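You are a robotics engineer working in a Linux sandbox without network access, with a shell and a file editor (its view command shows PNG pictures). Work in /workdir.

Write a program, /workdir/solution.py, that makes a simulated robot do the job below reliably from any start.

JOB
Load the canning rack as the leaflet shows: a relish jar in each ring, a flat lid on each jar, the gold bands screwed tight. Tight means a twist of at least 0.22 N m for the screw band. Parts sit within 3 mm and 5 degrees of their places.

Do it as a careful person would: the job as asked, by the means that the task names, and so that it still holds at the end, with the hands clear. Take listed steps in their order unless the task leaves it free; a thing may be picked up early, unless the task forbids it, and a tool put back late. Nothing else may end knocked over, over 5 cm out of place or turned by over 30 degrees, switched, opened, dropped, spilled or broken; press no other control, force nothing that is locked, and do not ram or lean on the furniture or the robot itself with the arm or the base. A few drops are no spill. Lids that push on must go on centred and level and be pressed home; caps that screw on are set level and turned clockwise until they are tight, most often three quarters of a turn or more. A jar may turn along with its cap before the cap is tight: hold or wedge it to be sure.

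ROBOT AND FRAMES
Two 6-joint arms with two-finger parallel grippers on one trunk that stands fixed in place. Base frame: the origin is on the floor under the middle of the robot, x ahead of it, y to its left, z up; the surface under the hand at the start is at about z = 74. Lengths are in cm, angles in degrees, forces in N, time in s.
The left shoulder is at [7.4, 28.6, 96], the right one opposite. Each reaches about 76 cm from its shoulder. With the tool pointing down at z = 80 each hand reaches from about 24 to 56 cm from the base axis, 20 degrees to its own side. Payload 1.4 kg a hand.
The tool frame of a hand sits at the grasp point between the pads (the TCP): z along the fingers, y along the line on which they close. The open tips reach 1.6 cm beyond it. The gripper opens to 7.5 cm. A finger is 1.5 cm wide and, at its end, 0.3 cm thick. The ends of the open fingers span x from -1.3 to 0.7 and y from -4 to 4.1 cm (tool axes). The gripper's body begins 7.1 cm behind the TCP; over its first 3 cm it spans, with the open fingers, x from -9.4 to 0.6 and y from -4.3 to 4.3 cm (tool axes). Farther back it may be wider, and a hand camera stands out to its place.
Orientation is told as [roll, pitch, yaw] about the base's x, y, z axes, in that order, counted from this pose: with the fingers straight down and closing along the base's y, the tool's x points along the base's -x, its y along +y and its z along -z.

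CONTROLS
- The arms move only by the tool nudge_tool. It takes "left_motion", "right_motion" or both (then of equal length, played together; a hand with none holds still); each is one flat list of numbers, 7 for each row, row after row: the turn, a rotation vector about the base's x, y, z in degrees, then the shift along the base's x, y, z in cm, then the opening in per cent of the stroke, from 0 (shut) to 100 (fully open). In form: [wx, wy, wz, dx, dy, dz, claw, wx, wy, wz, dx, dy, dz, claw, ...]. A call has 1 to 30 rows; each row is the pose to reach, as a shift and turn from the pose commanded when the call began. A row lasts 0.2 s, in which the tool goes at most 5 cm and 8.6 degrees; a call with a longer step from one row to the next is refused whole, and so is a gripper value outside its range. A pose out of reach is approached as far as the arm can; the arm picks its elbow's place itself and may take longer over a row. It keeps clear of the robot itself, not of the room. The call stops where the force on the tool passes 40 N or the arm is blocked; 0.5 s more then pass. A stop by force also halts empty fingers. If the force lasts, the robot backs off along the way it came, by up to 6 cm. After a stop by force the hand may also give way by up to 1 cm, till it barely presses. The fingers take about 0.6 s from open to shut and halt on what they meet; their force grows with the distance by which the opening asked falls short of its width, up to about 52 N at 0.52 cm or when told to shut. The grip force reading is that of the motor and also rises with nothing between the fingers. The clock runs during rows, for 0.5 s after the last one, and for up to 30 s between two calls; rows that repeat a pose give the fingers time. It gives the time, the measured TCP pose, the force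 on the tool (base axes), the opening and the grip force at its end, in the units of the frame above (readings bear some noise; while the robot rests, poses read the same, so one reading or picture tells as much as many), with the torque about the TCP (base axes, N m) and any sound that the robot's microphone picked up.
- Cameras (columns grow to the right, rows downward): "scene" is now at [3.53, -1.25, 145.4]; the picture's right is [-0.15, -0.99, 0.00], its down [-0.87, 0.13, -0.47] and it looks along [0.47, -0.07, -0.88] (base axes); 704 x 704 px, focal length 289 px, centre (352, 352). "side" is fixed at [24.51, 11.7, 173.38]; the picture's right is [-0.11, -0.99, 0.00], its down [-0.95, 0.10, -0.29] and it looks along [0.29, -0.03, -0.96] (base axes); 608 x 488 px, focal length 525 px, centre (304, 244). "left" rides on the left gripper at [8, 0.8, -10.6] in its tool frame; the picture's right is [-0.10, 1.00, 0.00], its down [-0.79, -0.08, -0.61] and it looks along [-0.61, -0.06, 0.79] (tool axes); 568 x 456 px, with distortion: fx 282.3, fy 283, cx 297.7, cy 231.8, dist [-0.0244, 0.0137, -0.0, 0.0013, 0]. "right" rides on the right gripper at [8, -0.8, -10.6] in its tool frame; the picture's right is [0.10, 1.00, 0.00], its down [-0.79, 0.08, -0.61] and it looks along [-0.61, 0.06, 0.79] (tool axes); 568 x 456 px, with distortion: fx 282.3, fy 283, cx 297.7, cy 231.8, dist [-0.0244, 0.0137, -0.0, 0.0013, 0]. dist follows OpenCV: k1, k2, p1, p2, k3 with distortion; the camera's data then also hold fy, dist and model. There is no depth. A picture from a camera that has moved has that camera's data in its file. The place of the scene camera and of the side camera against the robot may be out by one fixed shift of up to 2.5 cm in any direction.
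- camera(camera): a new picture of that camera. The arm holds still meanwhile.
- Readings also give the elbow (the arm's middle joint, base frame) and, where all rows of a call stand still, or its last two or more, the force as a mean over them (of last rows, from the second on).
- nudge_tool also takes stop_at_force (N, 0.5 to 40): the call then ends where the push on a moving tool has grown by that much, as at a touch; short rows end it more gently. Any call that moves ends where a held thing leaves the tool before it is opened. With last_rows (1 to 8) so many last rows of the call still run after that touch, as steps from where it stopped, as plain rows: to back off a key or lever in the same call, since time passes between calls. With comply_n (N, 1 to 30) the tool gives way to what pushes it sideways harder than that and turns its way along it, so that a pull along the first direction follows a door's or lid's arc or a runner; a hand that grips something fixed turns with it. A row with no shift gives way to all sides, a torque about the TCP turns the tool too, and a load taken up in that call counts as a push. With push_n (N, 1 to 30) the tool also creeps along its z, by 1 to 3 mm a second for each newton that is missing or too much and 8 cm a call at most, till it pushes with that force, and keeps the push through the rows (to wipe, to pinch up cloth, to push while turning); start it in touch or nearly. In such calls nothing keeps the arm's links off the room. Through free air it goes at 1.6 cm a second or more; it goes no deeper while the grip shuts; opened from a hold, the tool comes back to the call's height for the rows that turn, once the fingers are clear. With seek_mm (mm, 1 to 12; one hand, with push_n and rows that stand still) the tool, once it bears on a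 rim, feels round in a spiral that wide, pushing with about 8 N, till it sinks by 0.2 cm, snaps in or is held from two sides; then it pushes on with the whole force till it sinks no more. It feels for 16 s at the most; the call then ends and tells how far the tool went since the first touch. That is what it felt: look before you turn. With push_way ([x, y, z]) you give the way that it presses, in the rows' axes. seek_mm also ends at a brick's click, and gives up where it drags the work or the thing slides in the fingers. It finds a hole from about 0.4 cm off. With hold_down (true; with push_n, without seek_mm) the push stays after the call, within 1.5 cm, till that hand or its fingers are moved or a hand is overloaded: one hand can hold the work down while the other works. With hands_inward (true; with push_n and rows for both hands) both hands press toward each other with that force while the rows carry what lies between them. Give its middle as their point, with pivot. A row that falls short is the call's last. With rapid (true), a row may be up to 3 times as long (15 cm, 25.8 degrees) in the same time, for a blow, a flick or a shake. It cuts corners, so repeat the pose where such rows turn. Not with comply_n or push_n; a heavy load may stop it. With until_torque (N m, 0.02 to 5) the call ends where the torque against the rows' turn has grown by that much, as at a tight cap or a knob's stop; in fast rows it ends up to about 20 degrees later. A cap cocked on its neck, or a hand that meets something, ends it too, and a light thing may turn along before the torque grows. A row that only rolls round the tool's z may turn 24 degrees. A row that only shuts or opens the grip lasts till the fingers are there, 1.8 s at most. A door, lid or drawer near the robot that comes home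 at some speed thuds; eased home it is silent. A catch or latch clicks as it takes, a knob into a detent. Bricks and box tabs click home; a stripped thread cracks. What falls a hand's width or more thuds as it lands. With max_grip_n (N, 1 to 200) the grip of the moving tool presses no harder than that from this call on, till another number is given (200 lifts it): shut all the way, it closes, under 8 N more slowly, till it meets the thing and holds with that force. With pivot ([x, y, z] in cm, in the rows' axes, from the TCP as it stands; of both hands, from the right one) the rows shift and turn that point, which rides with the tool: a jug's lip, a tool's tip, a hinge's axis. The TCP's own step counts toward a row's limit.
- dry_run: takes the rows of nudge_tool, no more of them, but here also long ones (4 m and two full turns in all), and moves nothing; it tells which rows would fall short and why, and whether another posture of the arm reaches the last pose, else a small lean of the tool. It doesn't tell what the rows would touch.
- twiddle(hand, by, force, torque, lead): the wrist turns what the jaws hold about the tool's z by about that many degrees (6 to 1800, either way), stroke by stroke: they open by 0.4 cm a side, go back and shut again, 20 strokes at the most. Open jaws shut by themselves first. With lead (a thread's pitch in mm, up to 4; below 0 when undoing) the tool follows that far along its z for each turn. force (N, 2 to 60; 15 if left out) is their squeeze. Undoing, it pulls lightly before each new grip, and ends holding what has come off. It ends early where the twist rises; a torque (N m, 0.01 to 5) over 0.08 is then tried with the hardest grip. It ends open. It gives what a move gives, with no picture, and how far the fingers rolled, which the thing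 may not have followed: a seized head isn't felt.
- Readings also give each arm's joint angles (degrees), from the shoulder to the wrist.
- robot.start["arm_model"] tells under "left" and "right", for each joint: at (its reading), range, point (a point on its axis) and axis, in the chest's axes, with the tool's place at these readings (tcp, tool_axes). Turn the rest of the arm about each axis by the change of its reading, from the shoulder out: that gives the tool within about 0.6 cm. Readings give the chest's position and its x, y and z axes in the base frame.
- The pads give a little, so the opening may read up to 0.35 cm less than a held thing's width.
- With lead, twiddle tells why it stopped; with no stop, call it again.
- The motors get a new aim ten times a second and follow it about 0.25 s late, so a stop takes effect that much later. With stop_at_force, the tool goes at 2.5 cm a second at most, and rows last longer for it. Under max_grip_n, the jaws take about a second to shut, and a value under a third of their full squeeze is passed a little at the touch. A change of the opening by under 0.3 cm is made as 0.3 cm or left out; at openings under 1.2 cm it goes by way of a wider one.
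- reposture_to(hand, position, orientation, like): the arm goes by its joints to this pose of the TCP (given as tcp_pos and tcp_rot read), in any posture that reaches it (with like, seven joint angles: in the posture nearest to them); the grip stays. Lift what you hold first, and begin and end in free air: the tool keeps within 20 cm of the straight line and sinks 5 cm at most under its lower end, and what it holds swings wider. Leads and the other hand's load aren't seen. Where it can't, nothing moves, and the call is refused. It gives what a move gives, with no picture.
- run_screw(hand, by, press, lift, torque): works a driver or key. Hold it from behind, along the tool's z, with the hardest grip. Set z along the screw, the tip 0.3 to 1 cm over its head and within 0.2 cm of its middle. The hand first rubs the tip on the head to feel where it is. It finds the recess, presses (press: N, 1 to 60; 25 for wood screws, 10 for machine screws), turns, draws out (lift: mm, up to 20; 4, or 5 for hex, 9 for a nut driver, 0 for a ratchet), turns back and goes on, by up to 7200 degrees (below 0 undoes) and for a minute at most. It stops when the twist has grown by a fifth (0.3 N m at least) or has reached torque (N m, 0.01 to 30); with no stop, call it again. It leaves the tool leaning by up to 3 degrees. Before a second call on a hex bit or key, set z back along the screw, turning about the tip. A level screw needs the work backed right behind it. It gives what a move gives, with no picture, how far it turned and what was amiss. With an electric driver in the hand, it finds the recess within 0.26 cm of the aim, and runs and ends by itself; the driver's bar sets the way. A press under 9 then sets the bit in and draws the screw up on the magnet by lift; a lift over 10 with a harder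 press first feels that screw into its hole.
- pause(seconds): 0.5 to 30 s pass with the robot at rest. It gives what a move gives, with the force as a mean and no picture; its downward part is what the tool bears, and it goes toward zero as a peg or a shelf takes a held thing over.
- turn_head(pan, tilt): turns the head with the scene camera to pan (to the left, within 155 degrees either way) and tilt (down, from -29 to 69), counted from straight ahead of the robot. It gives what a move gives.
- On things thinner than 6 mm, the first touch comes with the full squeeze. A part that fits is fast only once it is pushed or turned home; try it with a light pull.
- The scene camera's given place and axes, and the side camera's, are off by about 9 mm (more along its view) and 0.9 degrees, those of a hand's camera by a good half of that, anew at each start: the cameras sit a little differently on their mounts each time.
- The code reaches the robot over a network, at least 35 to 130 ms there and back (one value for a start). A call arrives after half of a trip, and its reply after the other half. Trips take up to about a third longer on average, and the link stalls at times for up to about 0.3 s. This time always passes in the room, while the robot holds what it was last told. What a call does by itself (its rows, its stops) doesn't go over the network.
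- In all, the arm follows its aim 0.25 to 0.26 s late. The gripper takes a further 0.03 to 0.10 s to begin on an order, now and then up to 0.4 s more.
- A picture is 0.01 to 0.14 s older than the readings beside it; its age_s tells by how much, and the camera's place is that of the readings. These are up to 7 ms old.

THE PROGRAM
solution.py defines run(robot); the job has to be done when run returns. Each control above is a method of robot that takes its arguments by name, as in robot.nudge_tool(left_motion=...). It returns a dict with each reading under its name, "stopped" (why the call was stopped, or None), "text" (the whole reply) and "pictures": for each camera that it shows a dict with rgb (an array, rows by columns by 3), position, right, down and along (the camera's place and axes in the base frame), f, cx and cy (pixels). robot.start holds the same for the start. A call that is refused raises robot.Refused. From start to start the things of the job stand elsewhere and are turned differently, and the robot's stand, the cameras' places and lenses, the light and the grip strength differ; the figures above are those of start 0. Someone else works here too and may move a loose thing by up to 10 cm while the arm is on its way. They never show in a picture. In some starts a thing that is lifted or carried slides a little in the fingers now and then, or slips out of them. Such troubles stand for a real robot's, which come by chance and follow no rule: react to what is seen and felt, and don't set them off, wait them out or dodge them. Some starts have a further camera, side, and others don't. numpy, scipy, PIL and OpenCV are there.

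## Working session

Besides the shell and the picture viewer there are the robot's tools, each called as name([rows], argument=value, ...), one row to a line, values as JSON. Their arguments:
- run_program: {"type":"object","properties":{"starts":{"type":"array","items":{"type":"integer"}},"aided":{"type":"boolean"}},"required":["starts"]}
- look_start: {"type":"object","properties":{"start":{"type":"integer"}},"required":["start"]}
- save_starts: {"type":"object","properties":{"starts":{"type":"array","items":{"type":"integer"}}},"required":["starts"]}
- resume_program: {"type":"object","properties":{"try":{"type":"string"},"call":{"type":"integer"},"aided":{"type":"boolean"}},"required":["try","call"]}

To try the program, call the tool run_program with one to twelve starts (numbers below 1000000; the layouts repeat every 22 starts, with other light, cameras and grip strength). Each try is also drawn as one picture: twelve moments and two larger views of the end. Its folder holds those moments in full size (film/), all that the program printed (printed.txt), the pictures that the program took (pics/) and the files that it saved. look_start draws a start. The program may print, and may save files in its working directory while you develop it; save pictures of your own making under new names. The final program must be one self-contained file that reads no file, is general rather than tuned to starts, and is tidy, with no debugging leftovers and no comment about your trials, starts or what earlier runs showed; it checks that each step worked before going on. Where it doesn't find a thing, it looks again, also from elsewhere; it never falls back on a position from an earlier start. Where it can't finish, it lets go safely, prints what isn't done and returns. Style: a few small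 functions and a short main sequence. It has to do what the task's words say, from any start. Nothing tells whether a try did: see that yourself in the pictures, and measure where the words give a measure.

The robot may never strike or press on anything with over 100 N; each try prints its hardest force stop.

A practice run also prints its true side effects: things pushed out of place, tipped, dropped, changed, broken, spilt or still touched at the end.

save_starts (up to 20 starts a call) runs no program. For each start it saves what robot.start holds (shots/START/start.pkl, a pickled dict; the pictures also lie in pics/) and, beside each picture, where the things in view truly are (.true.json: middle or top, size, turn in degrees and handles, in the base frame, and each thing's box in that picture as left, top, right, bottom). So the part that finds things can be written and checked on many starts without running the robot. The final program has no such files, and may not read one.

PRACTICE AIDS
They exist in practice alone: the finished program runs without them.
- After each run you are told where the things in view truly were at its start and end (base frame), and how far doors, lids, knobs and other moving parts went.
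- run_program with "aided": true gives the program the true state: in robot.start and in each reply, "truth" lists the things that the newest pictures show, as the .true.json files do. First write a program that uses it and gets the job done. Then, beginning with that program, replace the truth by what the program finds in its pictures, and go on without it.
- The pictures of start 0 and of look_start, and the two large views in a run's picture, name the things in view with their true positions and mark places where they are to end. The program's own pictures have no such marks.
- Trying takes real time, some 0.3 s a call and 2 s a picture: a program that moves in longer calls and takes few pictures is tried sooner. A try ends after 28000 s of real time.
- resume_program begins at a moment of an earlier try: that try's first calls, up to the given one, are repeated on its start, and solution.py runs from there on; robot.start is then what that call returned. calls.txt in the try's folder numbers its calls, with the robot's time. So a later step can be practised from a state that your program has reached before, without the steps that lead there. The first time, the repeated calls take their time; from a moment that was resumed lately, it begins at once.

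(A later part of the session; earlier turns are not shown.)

```bash
cd /workdir; sed -n 420,620p src/g_skills.py; cat src/e_bench.py
```

```text
        if firm == 2:
            break
    for plan in (turn, hold):
        let_go(plan.arm, plan.grip.claw)
        park(plan.arm, bench)
    if firm < 2:
        raise Trouble("the band does not get tight")


def view_rack(arm, bench):
    """A picture of the rack from above, from which its pose is taken."""
    for swing in (0, 45, -45, 90):
        view = look_down(arm, bench, bench.centre, arm.bearing(bench.centre) + swing * arm.side, 12, 26)
        if bench.sight(view):
            return view
    raise Trouble("the rack is not where it should be")


def slide_rack(arms, bench, centre, yaw):
    """Slides the rack by a handle toward a pose, as far as one hold takes it; aims beyond, since the arm gives."""
    bench.slides += 1
    centre = centre + (centre - bench.centre) * [1, 1, 0] * 1.3 / max(span(centre, bench.centre), 2)
    plan, end, route = way_to_slide(arms, route_to(bench, centre, yaw))
    arm, facing = plan.arm, plan.heading - bench.yaw
    park(arms[arms[0] is arm], bench)
    arm.jaws(HANDLE.claw)
    view_rack(arm, bench)
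    if span(bench.centre, route[0].centre) > 2.5:
        raise Trouble("the rack has moved")
    plan = plan._replace(heading=bench.yaw + facing)
    travel(arm, bench, *stand_off(plan, bench.handle(end)))
    arm.settle(0.2)
    grasp(plan, bench.handle(end))
    turns = [aim(stop.yaw + facing, plan.pitch) for stop in route]
    try:
        arm.follow([(hand_at(stop.handle(end), HANDLE, axes), axes) for stop, axes in zip(route, turns)][1:], speed=3, rest=2)
        arm.settle(0.6, 5)
    finally:
        point, axes = arm.pose
        bench.yaw += wrap(heading_of(axes) - facing - bench.yaw)
        bench.centre = bench.centre + (point + axes @ HANDLE.pad - bench.handle(end)) * [1, 1, 0]
    arm.relax()
    let_go(arm, HANDLE.claw)
    view_rack(arm, bench)
    park(arm, bench)


def tighten_next(arms, bench):
    """Tightens the band that the hands get at best; if they get at none, slides the rack to where they do."""
    ways = {ring: way_to_tighten(arms, bench, ring) for ring in range(4) if bench.held[ring] == 3}
    ring = min(ways, key=lambda ring: ways[ring][0].cost)
    if ways[ring][0].cost > 11:
        farthest = max(ways, key=lambda ring: sum(span(bench.ring(ring), arm.shoulder) for arm in arms))
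        return slide_rack(arms, bench, *place_to_tighten(arms, bench, farthest))
    tighten(bench, ring, *ways[ring])
    bench.held[ring], bench.slides = 4, 0


# ---------------------------------------------------------------- the job

def prepare(head, arms):
    """Clears the view, finds the rack and learns the errors of the arms and the head."""
    for arm in arms:
        arm.move(PARK * [1, arm.side, 1], aim(0, 10), speed=18)
    centre, yaw = learn_arms(arms, Bench(*head.find_rack()))
    view, seen = head.find_rack()
    if span(centre, seen) > 7:
        raise Trouble("the rack has moved")
    head.error = centre - seen
    view.point += head.error
    return Bench(view, centre, yaw)


def take_up(arms, bench, plans):
    """The easiest of some plans, with its jaws open and the other hand out of the way."""
    plan = cheapest(plans.values())
    if not plan.arm:
        raise Trouble("no hand can get at the jar")
    park(arms[arms[0] is plan.arm], bench)
    plan.arm.jaws(plan.grip.claw)
    return plan


def shift_jar(arms, bench, top, shift):
    """Grips a closed jar by its band and shifts it a little, in a shrinking spiral so that friction leaves no bias."""
    plan = take_up(arms, bench, ways_to_hold(arms, bench, top, [BAND]))
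    arm = plan.arm
    travel(arm, bench, *stand_off(plan, top), rest=2)
    arm.settle(0.25)
    grasp(plan, refit(arm.look(), "band", top, 1.5))
    point, axes = arm.goal
    spiral = np.tile(circle(8), (3, 1)) * np.linspace(0.45, 0, 24)[:, None]
    arm.follow([(point + shift + step, axes) for step in spiral], speed=1.2, rest=2)
    arm.settle(0.08)
    let_go(arm, BAND.claw)


def nearest_arm(arms, bench):
    """The arm that is nearer to the rack, with the other one parked."""
    arm, other = sorted(arms, key=lambda arm: span(bench.centre, arm.shoulder))
    park(other, bench)
    return arm


def centre_jars(arms, bench):
    """Sees to it that each jar stands in the middle of its ring; what one shift misses by is added to the next."""
    extras = {}
    for within in (0.19, 0.19, 0.2, 0.22, 0.24):
        view = view_rack(nearest_arm(arms, bench), bench)
        places = {ring: bench.ring(ring) + UP * SEAT["band"] for ring in range(4)}
        misses = {ring: place - refit_level(view, "band", place, 0.6) for ring, place in places.items()}
        astray = [ring for ring in misses if np.linalg.norm(misses[ring]) > within]
        if not astray:
            return
        for ring in astray:
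            extras[ring] = extras[ring] + 0.7 * misses[ring] if ring in extras else 0
            shift_jar(arms, bench, places[ring] - misses[ring], misses[ring] + extras[ring])
    print("a jar may stand against its ring")


def read_ring(arm, bench, ring):
    """How many of jar, lid and band a ring holds, seen from above, and where the band lies if there is one."""
    foot = bench.ring(ring)
    view = look_down(arm, bench, foot + UP * SEAT["lid"], arm.bearing(foot), 15, 16)
    bands = np.vstack([grid(foot + UP * (SEAT["band"] + lift), 1, 0.2) for lift in (0, 0.6, 1.2)])
    places = grid(foot, 0.8, 0.2), grid(foot + UP * SEAT["lid"], 2, 0.2), bands
    scores = [likeness(view, kind, centres) for kind, centres in zip(KINDS, places)]
    jar, lid, band = (score.max() > SHOWN[kind] for kind, score in zip(KINDS, scores))
    if band:
        return 3, fit(view, "band", bands[np.argmax(scores[2])], 0.5, 0.5)[0]
    return int(jar) + int(jar and (lid or not uncovered(view, foot + UP * SEAT["lid"]))), None


def mend_ring(arms, bench, ring):
    """Sees what a ring holds, takes off a band that only rests on top, and centres a bare lid."""
    bench.held[ring], band = read_ring(nearest_arm(arms, bench), bench, ring)
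    if bench.held[ring] == 3 and band[2] > PLATE + SEAT["band"] + 0.85:
        plan = take_up(arms, bench, ways_to_hold(arms, bench, band, [BAND]))
        pick_up(bench, "band", band, plan)
        set_down(plan.arm, bench)
        bench.held[ring], _ = read_ring(nearest_arm(arms, bench), bench, ring)
    if bench.held[ring] == 2:
        plan, lid = take_up(arms, bench, ways_to_seat(arms, bench, "lid", ring)), bench.ring(ring) + UP * SEAT["lid"]
        travel(plan.arm, bench, *stand_off(plan, lid), rest=3)
        centre_lid(bench, lid, plan)


def clear_hands(arms, bench):
    """Puts down what is held and takes the hands away."""
    for arm in sorted(arms, key=lambda arm: -arm.pose[0][2]):
        arm.relax()
        if arm.load and arm.width > 4:
            arm.hop()
            set_down(arm, bench)
        elif span(arm.goal[0], PARK * [1, arm.side, 1]) > 3:
            arm.jaws(min(arm.width / 0.075 + 25, 94))
            arm.load = None
            arm.hop()
        park(arm, bench)


def recover(head, arms, bench):
    """After trouble: frees the hands and sees how things stand."""
    clear_hands(arms, bench)
    view_rack(nearest_arm(arms, bench), bench)
    if bench.focus is not None:
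        mend_ring(arms, bench, bench.focus)
        bench.focus = None
    if min(bench.held) < 3:
        survey(head, arms, bench, KINDS[min(bench.held)])


def work(head, arms, bench):
    """Does what is left of the job."""
    for _ in range(40):
        centre, yaw = bench.home
        if min(bench.held) < 3:
            load_next(head, arms, bench)
        elif min(bench.held) < 4:
            tighten_next(arms, bench)
        elif bench.slides < 4 and (span(centre, bench.centre) > 3.5 or abs(wrap(yaw - bench.yaw)) > 20):
            slide_rack(arms, bench, centre, yaw)
        else:
            centre_jars(arms, bench)
            return clear_hands(arms, bench)
    raise Trouble("the work makes no headway")


def run(robot):
    head, arms, bench = Head(robot), [Arm(robot, name) for name in SIDE], None
    for _ in range(20):
        try:
            if bench:
                recover(head, arms, bench)
            bench = bench or prepare(head, arms)
            return work(head, arms, bench)
        except (Trouble, robot.Refused) as trouble:
            print(trouble)


# ---------------------------------------------------------------- what stands where

def depth_in_hull(points):
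    """For each cell of the table, how far it lies inside the hull of the points; below zero outside."""
    hull = np.zeros(CELLS.shape[:2], np.uint8)
    cv2.fillConvexPoly(hull, cv2.convexHull(np.round(points - CELLS[0, 0])[:, 1::-1].astype(np.int32)), 1)
    return distance_transform_edt(hull) - distance_transform_edt(hull == 0)


class Bench:
    """The rack, how far each ring has got (0 empty to 4 tight), the loose parts and the room for the hands."""

    def __init__(self, view, centre, yaw=0.0):
        self.centre, self.yaw, self.home = centre, yaw, (centre, yaw)
        self.held, self.focus, self.slides = [0, 0, 0, 0], None, 0
        self.loose = {kind: [] for kind in KINDS}
        self.pegs, self.ghosts, self.failures, self.seen = [], [], [], list(centre + circle(12) * 9)
        self.wood, self.paper, self.standing = read_table(view, centre)
        self.map_room()

    def ring(self, index):
        return self.centre + spin(self.yaw + 90 * index) @ RING

    def handle(self, end):
        return self.centre + spin(self.yaw + end) @ [11.25, 0, 0]

    def moved(self, centre, yaw):
        other = copy.copy(self)
        other.centre, other.yaw = centre, yaw
        return other

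    def about(self):
        return sum(self.loose.values(), self.pegs)

    def wanted(self, kind):
        return sum(stage <= KINDS.index(kind) for stage in self.held)

    def sight(self, view):
        """Takes the rack's pose from a hand's picture, if that shows enough of the plate."""
        seen = sight_rack(view, self.centre, self.yaw)
        if seen:
            frame = view.axes @ seen[1].T
            self.centre, self.yaw = view.point - frame @ seen[0], heading_of(frame)
        return seen

    def map_room(self):
        """For each cell, how much free table lies round it, and how much room a hand has above it."""
        self.seen += self.about()
        wood, robot = list(CELLS[self.wood]), [(x, y, 0) for x in (0, 32) for y in (42, -42)]
        self.table = np.minimum(depth_in_hull(self.seen + wood), distance_transform_edt(~self.paper) - 20 * self.paper)
        self.room = np.minimum(np.maximum(depth_in_hull(wood + robot) - 1.2, 5.3 + depth_in_hull(self.seen + robot)),
                               distance_transform_edt(~self.standing))

    def posts(self, skip=None):
        """Upright cylinders (x, y, radius, top) around all that stands about, but for the part at skip."""
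        parts = [(*foot[:2], SIZE[kind][0], foot[2] + SIZE[kind][1]) for kind in KINDS for foot in self.loose[kind]]
        parts += [(*self.ring(i)[:2], 2.95, PLATE + 7.7 + 0.15 * stage) for i, stage in enumerate(self.held) if stage]
        parts = [part for part in parts if skip is None or np.hypot(*(skip[:2] - part[:2])) > 2]
        handles = [self.handle(end) + spin(self.yaw) @ (0, y, 0) for end in (0, 180) for y in (-1.8, -0.6, 0.6, 1.8)]
        return np.array(parts + [(*self.centre[:2], 11, PLATE + 0.2)]
                        + [(*self.ring(i)[:2], 3.5, PLATE + 2.9) for i in range(4)]
                        + [(*point[:2], 0.7, PLATE + 4.5) for point in handles]
                        + [(*peg[:2], *size) for peg in self.pegs + self.loose["lid"] if peg[2] > PEG - 1
                           for size in ((5, TABLE + 1.3), (1.5, PEG))])

    def gaps(self, points, axes, balls, skip=None):
        """For each pose and ball: its distance beside and above each post, and its distance to the room's bounds."""
        centres = points[:, None] + balls[:, :3] @ np.swapaxes(axes, -1, -2)
        x, y, radius, top = self.posts(skip).T
        beside = np.hypot(centres[..., :1] - x, centres[..., 1:2] - y) - radius
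        room = map_coordinates(self.room, np.moveaxis(centres - CELLS[0, 0], -1, 0)[:2], order=1)
        return beside, centres[..., 2:] - top, np.minimum(room, np.where(balls[:, 3], centres[..., 2] - TABLE, 9))

    def clearance(self, points, axes, claw, skip=None):
        """How far the hand stays from everything at each pose."""
        balls = hand_balls(claw)
        beside, above, room = self.gaps(points, axes, balls, skip)
        gap = np.where((beside > 0) & (above > 0), np.hypot(beside, above), np.maximum(beside, above)).min(-1)
        return (np.minimum(gap, room) - balls[:, 3]).min(1)

    def nearest_free(self, arm, point, axes):
        """The place nearest to point, on its level, that the hand can take with these axes."""
        points = grid(point, 36, 1.5)
        points = points[arm.reaches(points, np.broadcast_to(axes, (len(points), 3, 3))) > 1.5]
        for place in points[np.argsort(np.linalg.norm(points - point, axis=1))]:
            if self.clearance(place[None], axes, 100)[0] > 1.2:
                return place
        raise Trouble("no room for the hand")


def travel(arm, bench, point, axes, **options):
    """Takes the hand to a pose: up, across no higher than needed to clear everything, and down."""
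    start, start_axes = arm.goal
    headings = [arm.bearing(p) + wrap(heading_of(a @ DOWN) - arm.bearing(p)) for p, a in (arm.goal, (point, axes))]
    shares = np.linspace(0, 1, int(max(np.linalg.norm(point - start) / 1.5, abs(headings[1] - headings[0]) / 8)) + 2)
    leans = Rotation.from_matrix([spin(-headings[0]) @ start_axes, spin(-headings[1]) @ axes])
    turns = spin(np.interp(shares, [0, 1], headings)) @ Slerp([0, 1], leans)(shares).as_matrix()
    points = start + np.outer(shares, point - start)
    balls = hand_balls(arm.claw or 80)
    if arm.load:
        kind, foot, plan = arm.load
        balls = np.vstack([balls, np.c_[foot + circle(12) * SIZE[kind][0] @ aim(0, plan.pitch), np.zeros(12)]])
    beside, above, _ = bench.gaps(points, turns, balls)
    ledge = (points[:, None] + balls[:, :3] @ turns.transpose(0, 2, 1))[..., ::2] - LEDGE
    beside, above = np.dstack([beside, ledge[..., 0]]), np.dstack([above, ledge[..., 1]])
    lifts = np.where(beside < balls[:, 3:] + 1.5, balls[:, 3:] + 2.2 - above, 0).max((1, 2))
    apart = np.maximum(abs(np.subtract.outer(*[np.arange(len(shares))] * 2)) - 1, 0)
    points[:, 2] = np.maximum(points[:, 2], np.where(lifts > 0, points[:, 2] + lifts - 1.5 * apart, 0).max(1))
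    arm.trim = np.zeros(6)
    arm.follow([*zip(points, turns), (point, axes)], **{"speed": 10 if arm.load else 18, **options})
```

```bash
cd /workdir; cat src/f_plan.py src/d_arm.py
```

```text
# ---------------------------------------------------------------- choosing grips

Grip = collections.namedtuple("Grip", "pad height claw force width")
Plan = collections.namedtuple("Plan", "cost arm grip pitch heading")
BODY = Grip((-0.2, 0, 0.7), 4.7, 100, 200, 5.82)
NECK = Grip((-0.2, 0, 1.3), 7.15, 96, 200, 5.3)
LID = Grip((0.25, 0, 1.25), 0.15, 84, 16, 5.05)
RIM = Grip((0.1, 0, 1.0), 0.1, 100, 5, 5.25)
BAND = Grip((0.2, 0, 1.1), 0.8, 94, 36, 5.7)
HOLD = Grip((-0.38, 0, 1.58), 4.55, 94, 200, 5.82)
TURN = Grip((-0.38, 0, 1.75), 1.1, 92, 200, 5.7)
HANDLE = Grip((-0.6, 0, -0.2), 4.3, 45, 200, 0.3)
GRIPS = {"jar": (BODY, NECK), "lid": (LID,), "band": (BAND,)}
SEAT = {"jar": 0, "lid": 7.65, "band": 6.7}
PITCHES = np.array([0, 4, 8, 14, 20, 25, 30, 35, 40, 45, 49, 53, 58, 63, 68, 72, 75])
SWINGS = np.arange(-100, 101, 10)
FACING_PITCHES = ((63, 50), (61, 53), (65, 48))
STAND_OFF = 4.5


def hand_at(foot, grip, axes):
    return foot + UP * grip.height - axes @ grip.pad


def hidden(camera, foot):
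    """Whether the robot's ledge hides a part from a camera."""
    share = (LEDGE[0] - camera[..., 0]) / np.maximum(foot[0] - 2.5 - camera[..., 0], 0.1)
    return (share > 0) & (camera[..., 2] + share * (foot[2] - camera[..., 2]) < LEDGE[1])


def efforts(arm, bench, foot, grip, headings, pitch, drop=0):
    """For each heading, how awkward it is to hold a part there; infinite where the hand cannot."""
    axes = aim(headings, pitch)
    points = hand_at(foot, grip, axes)
    before = points - axes[..., 2] * STAND_OFF
    spare = np.min([arm.reaches(stop, axes, grip.claw) for stop in (points, before, points + UP * drop)], axis=0)
    gap = np.zeros(len(points))
    if spare.max() > 0:
        gaps = [bench.clearance(stop[spare > 0], axes[spare > 0], grip.claw, foot) for stop in (points, before)]
        gap[spare > 0] = np.minimum(*gaps)
    cost = 0.012 * abs(wrap(headings - arm.bearing(foot))) + 0.05 * abs(pitch - 20) + 2 * hidden(before + axes @ arm.mount, foot)
    return np.where(gap > 0.3, cost + 5 * np.maximum(1.5 - gap, 0) + 0.7 * np.maximum(2.5 - spare, 0), np.inf)


def ways_to_hold(arms, bench, foot, grips):
    """The easiest heading for each arm, grip and pitch that can hold a part at foot; what has failed there costs more."""
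    plans = {}
    for arm, grip, pitch in itertools.product(arms, grips, PITCHES):
        costs = efforts(arm, bench, foot, grip, arm.bearing(foot) + SWINGS, pitch) + 4 * (grip is NECK)
        for place, plan in bench.failures:
            if plan.arm is arm and span(place, foot) < 2:
                costs += 3 * (abs(plan.pitch - pitch) < 6) + 3 * (abs(wrap(arm.bearing(foot) + SWINGS - plan.heading)) < 25)
        if np.isfinite(costs.min()):
            plans[arm, grip, pitch] = Plan(costs.min(), arm, grip, pitch, arm.bearing(foot) + SWINGS[np.argmin(costs)])
    return plans


def stroke(arm, bench, foot, pitch):
    """The headings, clockwise, of the longest stroke by which this arm can turn about the top of a jar."""
    headings = arm.bearing(foot) + np.arange(90, -91, -5)
    costs = efforts(arm, bench, foot, BAND, headings, pitch)
    runs = [[heading for heading, _ in run] for good, run in
            itertools.groupby(zip(headings, costs), lambda pair: np.isfinite(pair[1])) if good]
    return max(runs, key=len, default=[])


def hover(kind, pitch):
    """How high a part is held over its place for the camera to see both."""
    return 5 if kind == "jar" else np.interp(pitch, [0, 20, 35], [11, 7, 5])


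def ways_to_seat(arms, bench, kind, ring):
    """For each arm and pitch, how to bring a part to a ring; lids and bands come at the start of a stroke."""
    foot, grip, plans = bench.ring(ring) + UP * SEAT[kind], GRIPS[kind][0], {}
    for arm, pitch in itertools.product(arms, PITCHES[PITCHES <= 45]):
        headings = arm.bearing(foot) + SWINGS if kind == "jar" else np.array(stroke(arm, bench, foot, pitch))
        if len(headings) > 6:
            costs = efforts(arm, bench, foot, grip, headings, pitch, hover(kind, pitch))
            costs += 0 if kind == "jar" else 500 / (headings - headings[-1] + 1)
            if np.isfinite(costs.min()):
                plans[arm, grip, pitch] = Plan(costs.min(), arm, grip, pitch, headings[np.argmin(costs)])
    return plans


def cheapest(plans):
    return min(plans, key=lambda plan: plan.cost, default=Plan(np.inf, *[None] * 4))


def easiest_pair(picks, seats):
    """The cost, pick and seating of the easiest way that keeps one grip for both."""
    pairs = [(picks[key].cost + seats[key].cost, picks[key], seats[key]) for key in picks if key in seats]
    return min(pairs, key=lambda pair: pair[0], default=(np.inf, cheapest(picks.values()), None))


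def next_move(arms, bench, kind, seats):
    """A loose part, how to pick it up and the ring it is for, hardest ring first."""
    picks = [ways_to_hold(arms, bench, foot, GRIPS[kind]) for foot in bench.loose[kind]]
    for ring in sorted(seats, key=lambda ring: -cheapest(seats[ring].values()).cost):
        pairs = [easiest_pair(plans, seats[ring]) for plans in picks]
        index = np.argmin([pair[0] for pair in pairs])
        if pairs[index][2]:
            return index, pairs[index][1], ring
    index = np.argmin([cheapest(plans.values()).cost for plans in picks])
    if not picks[index]:
        raise Trouble(f"no hand can get at a {kind}")
    return index, cheapest(picks[index].values()), ring


def plan_for(arm, bench, kind, foot, ring):
    """How this arm picks a part up and seats it; no seating if the part has to be brought nearer first."""
    picks = ways_to_hold([arm], bench, foot, GRIPS[kind])
    if not picks:
        raise Trouble(f"the {arm.name} hand cannot get at the {kind}")
    return easiest_pair(picks, ways_to_seat([arm], bench, kind, ring))[1:]


def free_spot(bench, kind, pick):
    """A clear place on the table, within easy reach, where the hand can set down what it holds, and its heading."""
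    spots = CELLS[::3, ::3][bench.table[::3, ::3] > 6]
    posts = bench.posts()
    spots = spots[(span(spots[:, None], posts[:, :3]) - posts[:, 2]).min(1) > SIZE[kind][0] + 1.5]
    spots = spots[span(spots, pick.arm.goal[0]) < 30]
    ways = []
    for spot in spots:
        headings = pick.arm.bearing(spot) + SWINGS[5:-5]
        costs = efforts(pick.arm, bench, spot, pick.grip, headings, pick.pitch)
        away = abs(span(spot, pick.arm.shoulder) - 52) + 0.3 * span(spot, pick.arm.goal[0])
        ways.append((costs.min() + 0.3 * away, spot, headings[np.argmin(costs)]))
    cost, spot, heading = min(ways, key=lambda way: way[0], default=(np.inf, None, None))
    if np.isinf(cost):
        raise Trouble(f"no free place for the {kind}")
    return spot, heading


def way_to_tighten(arms, bench, ring):
    """How one hand can hold a jar while the other, facing it, turns the band: a plan for each."""
    foot, ways = bench.ring(ring), []
    for (holder, turner), (low, high) in itertools.product((arms, arms[::-1]), FACING_PITCHES):
        headings = -90 * holder.side + np.arange(-72, 73, 6)
        costs = efforts(holder, bench, foot, HOLD, headings, low) + np.max(
            [efforts(turner, bench, foot + UP * SEAT["band"], TURN, headings + 180 + turn, high) for turn in (6, -6)], 0)
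        best = np.argmin(costs)
        ways.append((Plan(costs[best], holder, HOLD, low, headings[best]), Plan(0, turner, TURN, high, headings[best] + 180)))
    return min(ways, key=lambda way: way[0].cost)


def place_to_tighten(arms, bench, ring):
    """The nearest other pose of the rack around which both hands get at this ring with ease."""
    spots = CELLS[::2, ::2][(bench.table[::2, ::2] > 11) | (span(CELLS[::2, ::2], bench.centre) < 1.5)]
    spots = [spot + UP * (PLATE - TABLE) for spot in spots if all(span(spot, part) > 16.5 for part in bench.about())]
    moves = [move for move in itertools.product(spots, range(-165, 181, 15)) if move[1] or span(move[0], bench.centre) > 3]
    for spot, turn in sorted(moves, key=lambda move: span(move[0], bench.centre) + 0.1 * abs(move[1])):
        near, far = sorted(span(bench.moved(spot, bench.yaw + turn).ring(ring), arm.shoulder) for arm in arms)
        around = (bench.moved(spot + miss, bench.yaw + turn) for miss in circle(4) * 1.3)
        if near + far < 116 and far < 67.5 and all(way_to_tighten(arms, moved, ring)[0].cost < 10.5 for moved in around):
            return spot, bench.yaw + turn
    raise Trouble("no place where both hands reach the jar")


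def route_to(bench, centre, yaw):
    """The bench at each step of sliding the rack to a pose, round what stands about."""
    turn = wrap(yaw - bench.yaw)
    shares = np.linspace(0, 1, int(max(span(centre, bench.centre) / 2, abs(turn) / 8)) + 2)
    points = bench.centre + np.outer(shares, centre - bench.centre) * [1, 1, 0]
    for part in bench.about() * 8:
        points[1:-1] += (points[1:-1] - part) * [1, 1, 0] * np.maximum(17 / span(points[1:-1], part) - 1, 0)[:, None]
    return [bench.moved(point, bench.yaw + share * turn) for point, share in zip(points, shares)]


def way_to_slide(arms, route):
    """The grip on a handle that takes the rack farthest along a route: its plan, the handle and the stretch done."""
    ways = []
    for arm, end, facing, pitch in itertools.product(arms, (0, 180), (90, 270), (0, 10, 20, 33)):
        costs = [efforts(arm, stop, stop.handle(end), HANDLE, np.array([stop.yaw + end + facing]), pitch)[0] for stop in route]
        steps = np.argmax(np.r_[np.isinf(costs), True])
        if steps > 1:
            ways.append((Plan(max(costs[:steps]) - 10 * steps, arm, HANDLE, pitch, route[0].yaw + end + facing), end, route[:steps]))
    if not ways:
        raise Trouble("no hand can slide the rack")
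    return min(ways, key=lambda way: way[0].cost)


# ---------------------------------------------------------------- the arms

class Trouble(Exception):
    """A step did not go as planned."""


def chain(corners, gap):
    """Points at most gap apart along a polyline."""
    corners = np.array(corners, float)
    return np.vstack([np.linspace(a, b, int(np.linalg.norm(b - a) / gap) + 1, endpoint=False)
                      for a, b in zip(corners, corners[1:])] + [corners[-1:]])


@functools.lru_cache
def hand_balls(claw):
    """Balls (x, y, z, radius) in the tool's frame that outline the hand."""
    x, z = chain([(0.7, -6.6), (0.65, 1.5), (-0.4, 1.5), (-1.5, 0), (-3, -2), (-4.3, -3.3), (-8.6, -5), (-8.6, -6.6)], 1).T
    inner = np.full_like(x, claw * 0.0375)
    fingers = [np.c_[x, side * y, z, 0 * x] for side in (1, -1) for y in (inner, inner + np.interp(z, [-6, 1.5], [2, 0.3]))]
    body = chain([(x, y, -7.8, 0.7) for x, y in ((-0.1, 3.6), (-8.7, 3.6), (-8.7, -3.6), (-0.1, -3.6), (-0.1, 3.6))], 1.5)
    wrist = chain([(-4.4, 0, -10.5, 3), (-4.4, 0, -16.6, 4), (-4.4, 0, -24, 4)], 3)
    return np.vstack([*fingers, body, wrist, chain([(-1.5, 0, -12.2, 0.9), (7, 0, -11.8, 0.9)], 1.5), [(8.8, 0, -11.7, 1.9)]])


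class Arm:
    """One arm, addressed in true poses: its readings are corrected by a model fitted to its camera's views."""

    def __init__(self, robot, name):
        self.robot, self.name, self.side = robot, name, SIDE[name]
        self.shoulder = np.array([6.0, 30 * self.side, 96])
        self.error, self.mount = np.zeros(17), np.array(MOUNT[name][0])
        self.claw, self.load, self.sightings = 100, None, []
        self.take(robot.start)
        self.begin()

    def begin(self):
        """Starts afresh from where the hand is."""
        self.sent, self.aimed, self.goal = self.read, self.read, self.pose
        self.trim, self.drag, self.press = np.zeros(6), np.zeros(6), 0

    def take(self, reply):
        axes = Rotation.from_euler("xyz", reply[self.name + "_tcp_rot"], degrees=True).as_matrix() @ DOWN
        self.read = np.array(reply[self.name + "_tcp_pos"]), axes
        self.width = reply[self.name + "_grip_width"]
        self.twist = reply[self.name + "_moment"][2]
        self.reply = reply

    @property
    def pose(self):
        return self.to_true(*self.read)

    def bearing(self, point):
        return np.degrees(np.arctan2(point[..., 1] - self.shoulder[1], point[..., 0] - self.shoulder[0]))

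    def to_true(self, point, axes):
        joints, _ = inverse(self.side, point, axes)
        (plain,), (plain_axes,) = forward(self.side, joints)
        (true,), (true_axes,) = forward(self.side, joints, self.error)
        return true + point - plain, true_axes @ plain_axes.T @ axes

    def to_read(self, point, axes):
        read, read_axes = point, axes
        for _ in range(4):
            true, true_axes = self.to_true(read, read_axes)
            read, read_axes = read + point - true, axes @ true_axes.T @ read_axes
        return read, read_axes

    def levers(self, joints):
        """How many metres the tool rises for each radian of each joint."""
        points, _ = forward(self.side, joints + np.vstack([np.zeros(6), np.eye(6) * 0.01]))
        return (points[1:, 2] - points[0, 2]) / 100 / np.radians(0.01)

    def give(self):
        """How many cm the hand yields to one newton from below."""
        return 100 * (self.levers(inverse(self.side, *self.read)[0]) ** 2 / STIFFNESS).sum()

    def lead(self, point, axes):
        """The pose to command so that the soft, rubbing joints get to this read pose and press down as asked."""
        joints, before = inverse(self.side, point, axes)[0], inverse(self.side, *self.aimed)[0]
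        self.aimed, self.drag = (point, axes), np.clip(self.drag + (joints - before) / 0.08, -1, 1)
        bend = FRICTION * self.drag - np.degrees(self.press * self.levers(joints) / STIFFNESS)
        (plain, bent), (plain_axes, bent_axes) = forward(self.side, [joints, joints + bend])
        return point + bent - plain, bent_axes @ plain_axes.T @ axes

    def look(self):
        view = View(self.robot.camera(camera=self.name)["pictures"][self.name])
        axes = view.axes @ rot(MOUNT[self.name][1]).T
        view.read = view.point - axes @ MOUNT[self.name][0], axes
        return self.locate(view)

    def locate(self, view):
        view.tool = point, axes = self.to_true(*view.read)
        view.point = point + axes @ self.mount
        view.axes = axes @ rot(self.error[14:]) @ rot(MOUNT[self.name][1])
        return view

    def find_mount(self, views):
        """Places the camera on the hand from where the open fingertips appear."""
        view = self.locate(views[0])
        rays = view.rays(finger_apexes(np.max([v.rgb[..., 0] for v in views], axis=0))) @ view.tool[1]
        rays /= np.linalg.norm(rays[:, ::2], axis=1, keepdims=True)
        self.mount = APEX * [1, 0, 1] - rays.mean(0) * 2 * APEX[1] / (rays[1, 1] - rays[0, 1])

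    def send(self, poses, **options):
        """Plays read poses as rows."""
        for first in range(0, len(poses), 30):
            point, axes = self.sent
            rows = [[*rotvec(a @ axes.T), *(p - point), self.claw] for p, a in poses[first:first + 30]]
            self.take(self.robot.nudge_tool(**{self.name + "_motion": np.ravel(rows).tolist()}, **options))
            self.sent = poses[first + len(rows) - 1]
            short = "out of reach" in self.reply["text"] and np.linalg.norm(self.read[0] - self.sent[0]) > 2.5
            if self.reply["stopped"] or short:
                self.begin()
                raise Trouble(f"the {self.name} arm stopped: {self.reply['stopped'] or 'out of reach'}")

    def follow(self, path, speed=10, rest=1, press=0):
        """An eased move through true poses at about speed cm/s."""
        self.goal, self.press = path[-1], press - (JAR_WEIGHT if self.load and self.load[0] == "jar" else 0)
        path = [self.aimed] + [(p + self.trim[:3], rot(self.trim[3:]) @ a) for p, a in itertools.starmap(self.to_read, path)]
        points, turns = np.array([p for p, _ in path]), Rotation.from_matrix([a for _, a in path])
        times = np.maximum(np.linalg.norm(np.diff(points, axis=0), axis=1) / speed, (turns[1:] * turns[:-1].inv()).magnitude() / 0.68)
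        times = np.r_[0, np.cumsum(times + 1e-4)]
        steps = np.minimum(np.arange(1, 400) / 3, 1)
        count = np.searchsorted([np.minimum(steps[:n], steps[:n][::-1]).sum() for n in range(400)], times[-1] / 0.2)
        shares = np.cumsum(np.minimum(steps[:count], steps[:count][::-1]))
        moments = np.r_[shares / shares[-1], [1] * rest] * times[-1]
        rows = np.array([np.interp(moments, times, column) for column in points.T]).T
        turns = Slerp(times, turns)(moments).as_matrix()
        outward = (rows - self.shoulder) / np.linalg.norm(rows - self.shoulder, axis=1, keepdims=True)
        rows += outward * np.minimum(inverse(self.side, rows, turns)[1] - 0.25, 0)[:, None]
        self.send([self.lead(*pose) for pose in zip(rows, turns)])

    def move(self, point, axes=None, **options):
        self.follow([(point, self.goal[1] if axes is None else axes)], **options)

    def rise(self, height, **options):
        self.move(self.goal[0] + UP * height, **options)

    def relax(self):
        """Stops pushing toward a goal that the hand has not reached."""
        self.aimed, self.trim = self.sent, np.zeros(6)
        self.move(*self.pose)

    def hop(self):
        """Goes up in one step, which also frees a hand that has come too near the robot's ledge."""
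        self.send([(self.sent[0] + UP * 4, self.sent[1])] * 3)
        self.aimed, self.goal = self.sent, self.pose

    def jaws(self, claw, force=200):
        self.claw = claw
        self.send([self.sent] * (2 if claw else 5), max_grip_n=force)

    def settle(self, within=0.12, most=2.5):
        """Takes out what friction and load leave between the goal and the readings."""
        target, target_axes = self.to_read(*self.goal)
        for _ in range(3):
            miss = np.r_[target - self.read[0], rotvec(target_axes @ self.read[1].T)]
            if np.linalg.norm(miss[:3] * [1, 1, 0.6]) < within and np.linalg.norm(miss[3:]) < 10 * within:
                break
            step = 0.7 * miss
            self.trim += step
            if np.linalg.norm(self.trim[:3]) > most:
                raise Trouble(f"something holds the {self.name} hand back")
            self.send([self.lead(self.aimed[0] + step[:3], rot(step[3:]) @ self.aimed[1])] * 2)

    def reaches(self, points, axes, claw=100):
        """How many cm the arm has to spare at these poses, also from the robot's body and the other, parked, hand."""
        joints, _ = inverse(self.side, points, axes)
        plain, plain_axes = forward(self.side, joints)
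        true, true_axes = forward(self.side, joints, self.error)
        points, axes, balls = points + plain - true, plain_axes @ true_axes.transpose(0, 2, 1) @ axes, hand_balls(claw)
        joints, slack = inverse(self.side, points, axes)
        centres = points[:, None] + balls[:, :3] @ axes.transpose(0, 2, 1)
        body = np.minimum((centres[..., ::2] - LEDGE).max(2), span(centres, self.shoulder) - 8.5) - balls[:, 3]
        other = span(points - 10 * axes[..., 2], PARK * [1, -self.side, 1]) - 17
        return np.min([slack - 0.3, (LIMITS - abs(joints[:, 2:])).min(1) / 4, 2 * body.min(1), other], axis=0)


def calibrate(arms, centre):
    """Fits the errors of the arms to their sightings of the rack; returns its centre, its turn and each misfit."""
    def misfits(values):
        rows = []
        for arm, error in zip(arms, values[3:].reshape(-1, 17) * ERROR_SCALE):
            reads, read_axes, places, frames = map(np.array, zip(*arm.sightings))
            points, axes = forward(arm.side, inverse(arm.side, reads, read_axes)[0], error)
            racks = axes @ rot(error[14:]) @ rot(MOUNT[arm.name][1]) @ frames.transpose(0, 2, 1)
            middles = points + axes @ arm.mount - np.einsum("nij,nj->ni", racks, places)
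            turns = rotvec(spin(-values[2]) @ racks)
            rows.append(np.c_[(middles - [*values[:2], PLATE]) / 0.08, turns / 0.2])
        return np.vstack(rows)

    _, axes, _, frame = arms[0].sightings[0]
    start = np.r_[centre[:2], heading_of(axes @ rot(MOUNT[arms[0].name][1]) @ frame.T), np.zeros(17 * len(arms))]
    values = least_squares(lambda v: np.r_[misfits(v).ravel(), v[3:]], start, loss="soft_l1", f_scale=2).x
    for arm, error in zip(arms, values[3:].reshape(-1, 17) * ERROR_SCALE):
        arm.error = error
        arm.goal = arm.to_true(*arm.aimed)
    return np.array([*values[:2], PLATE]), values[2], np.linalg.norm(misfits(values), axis=1)
```

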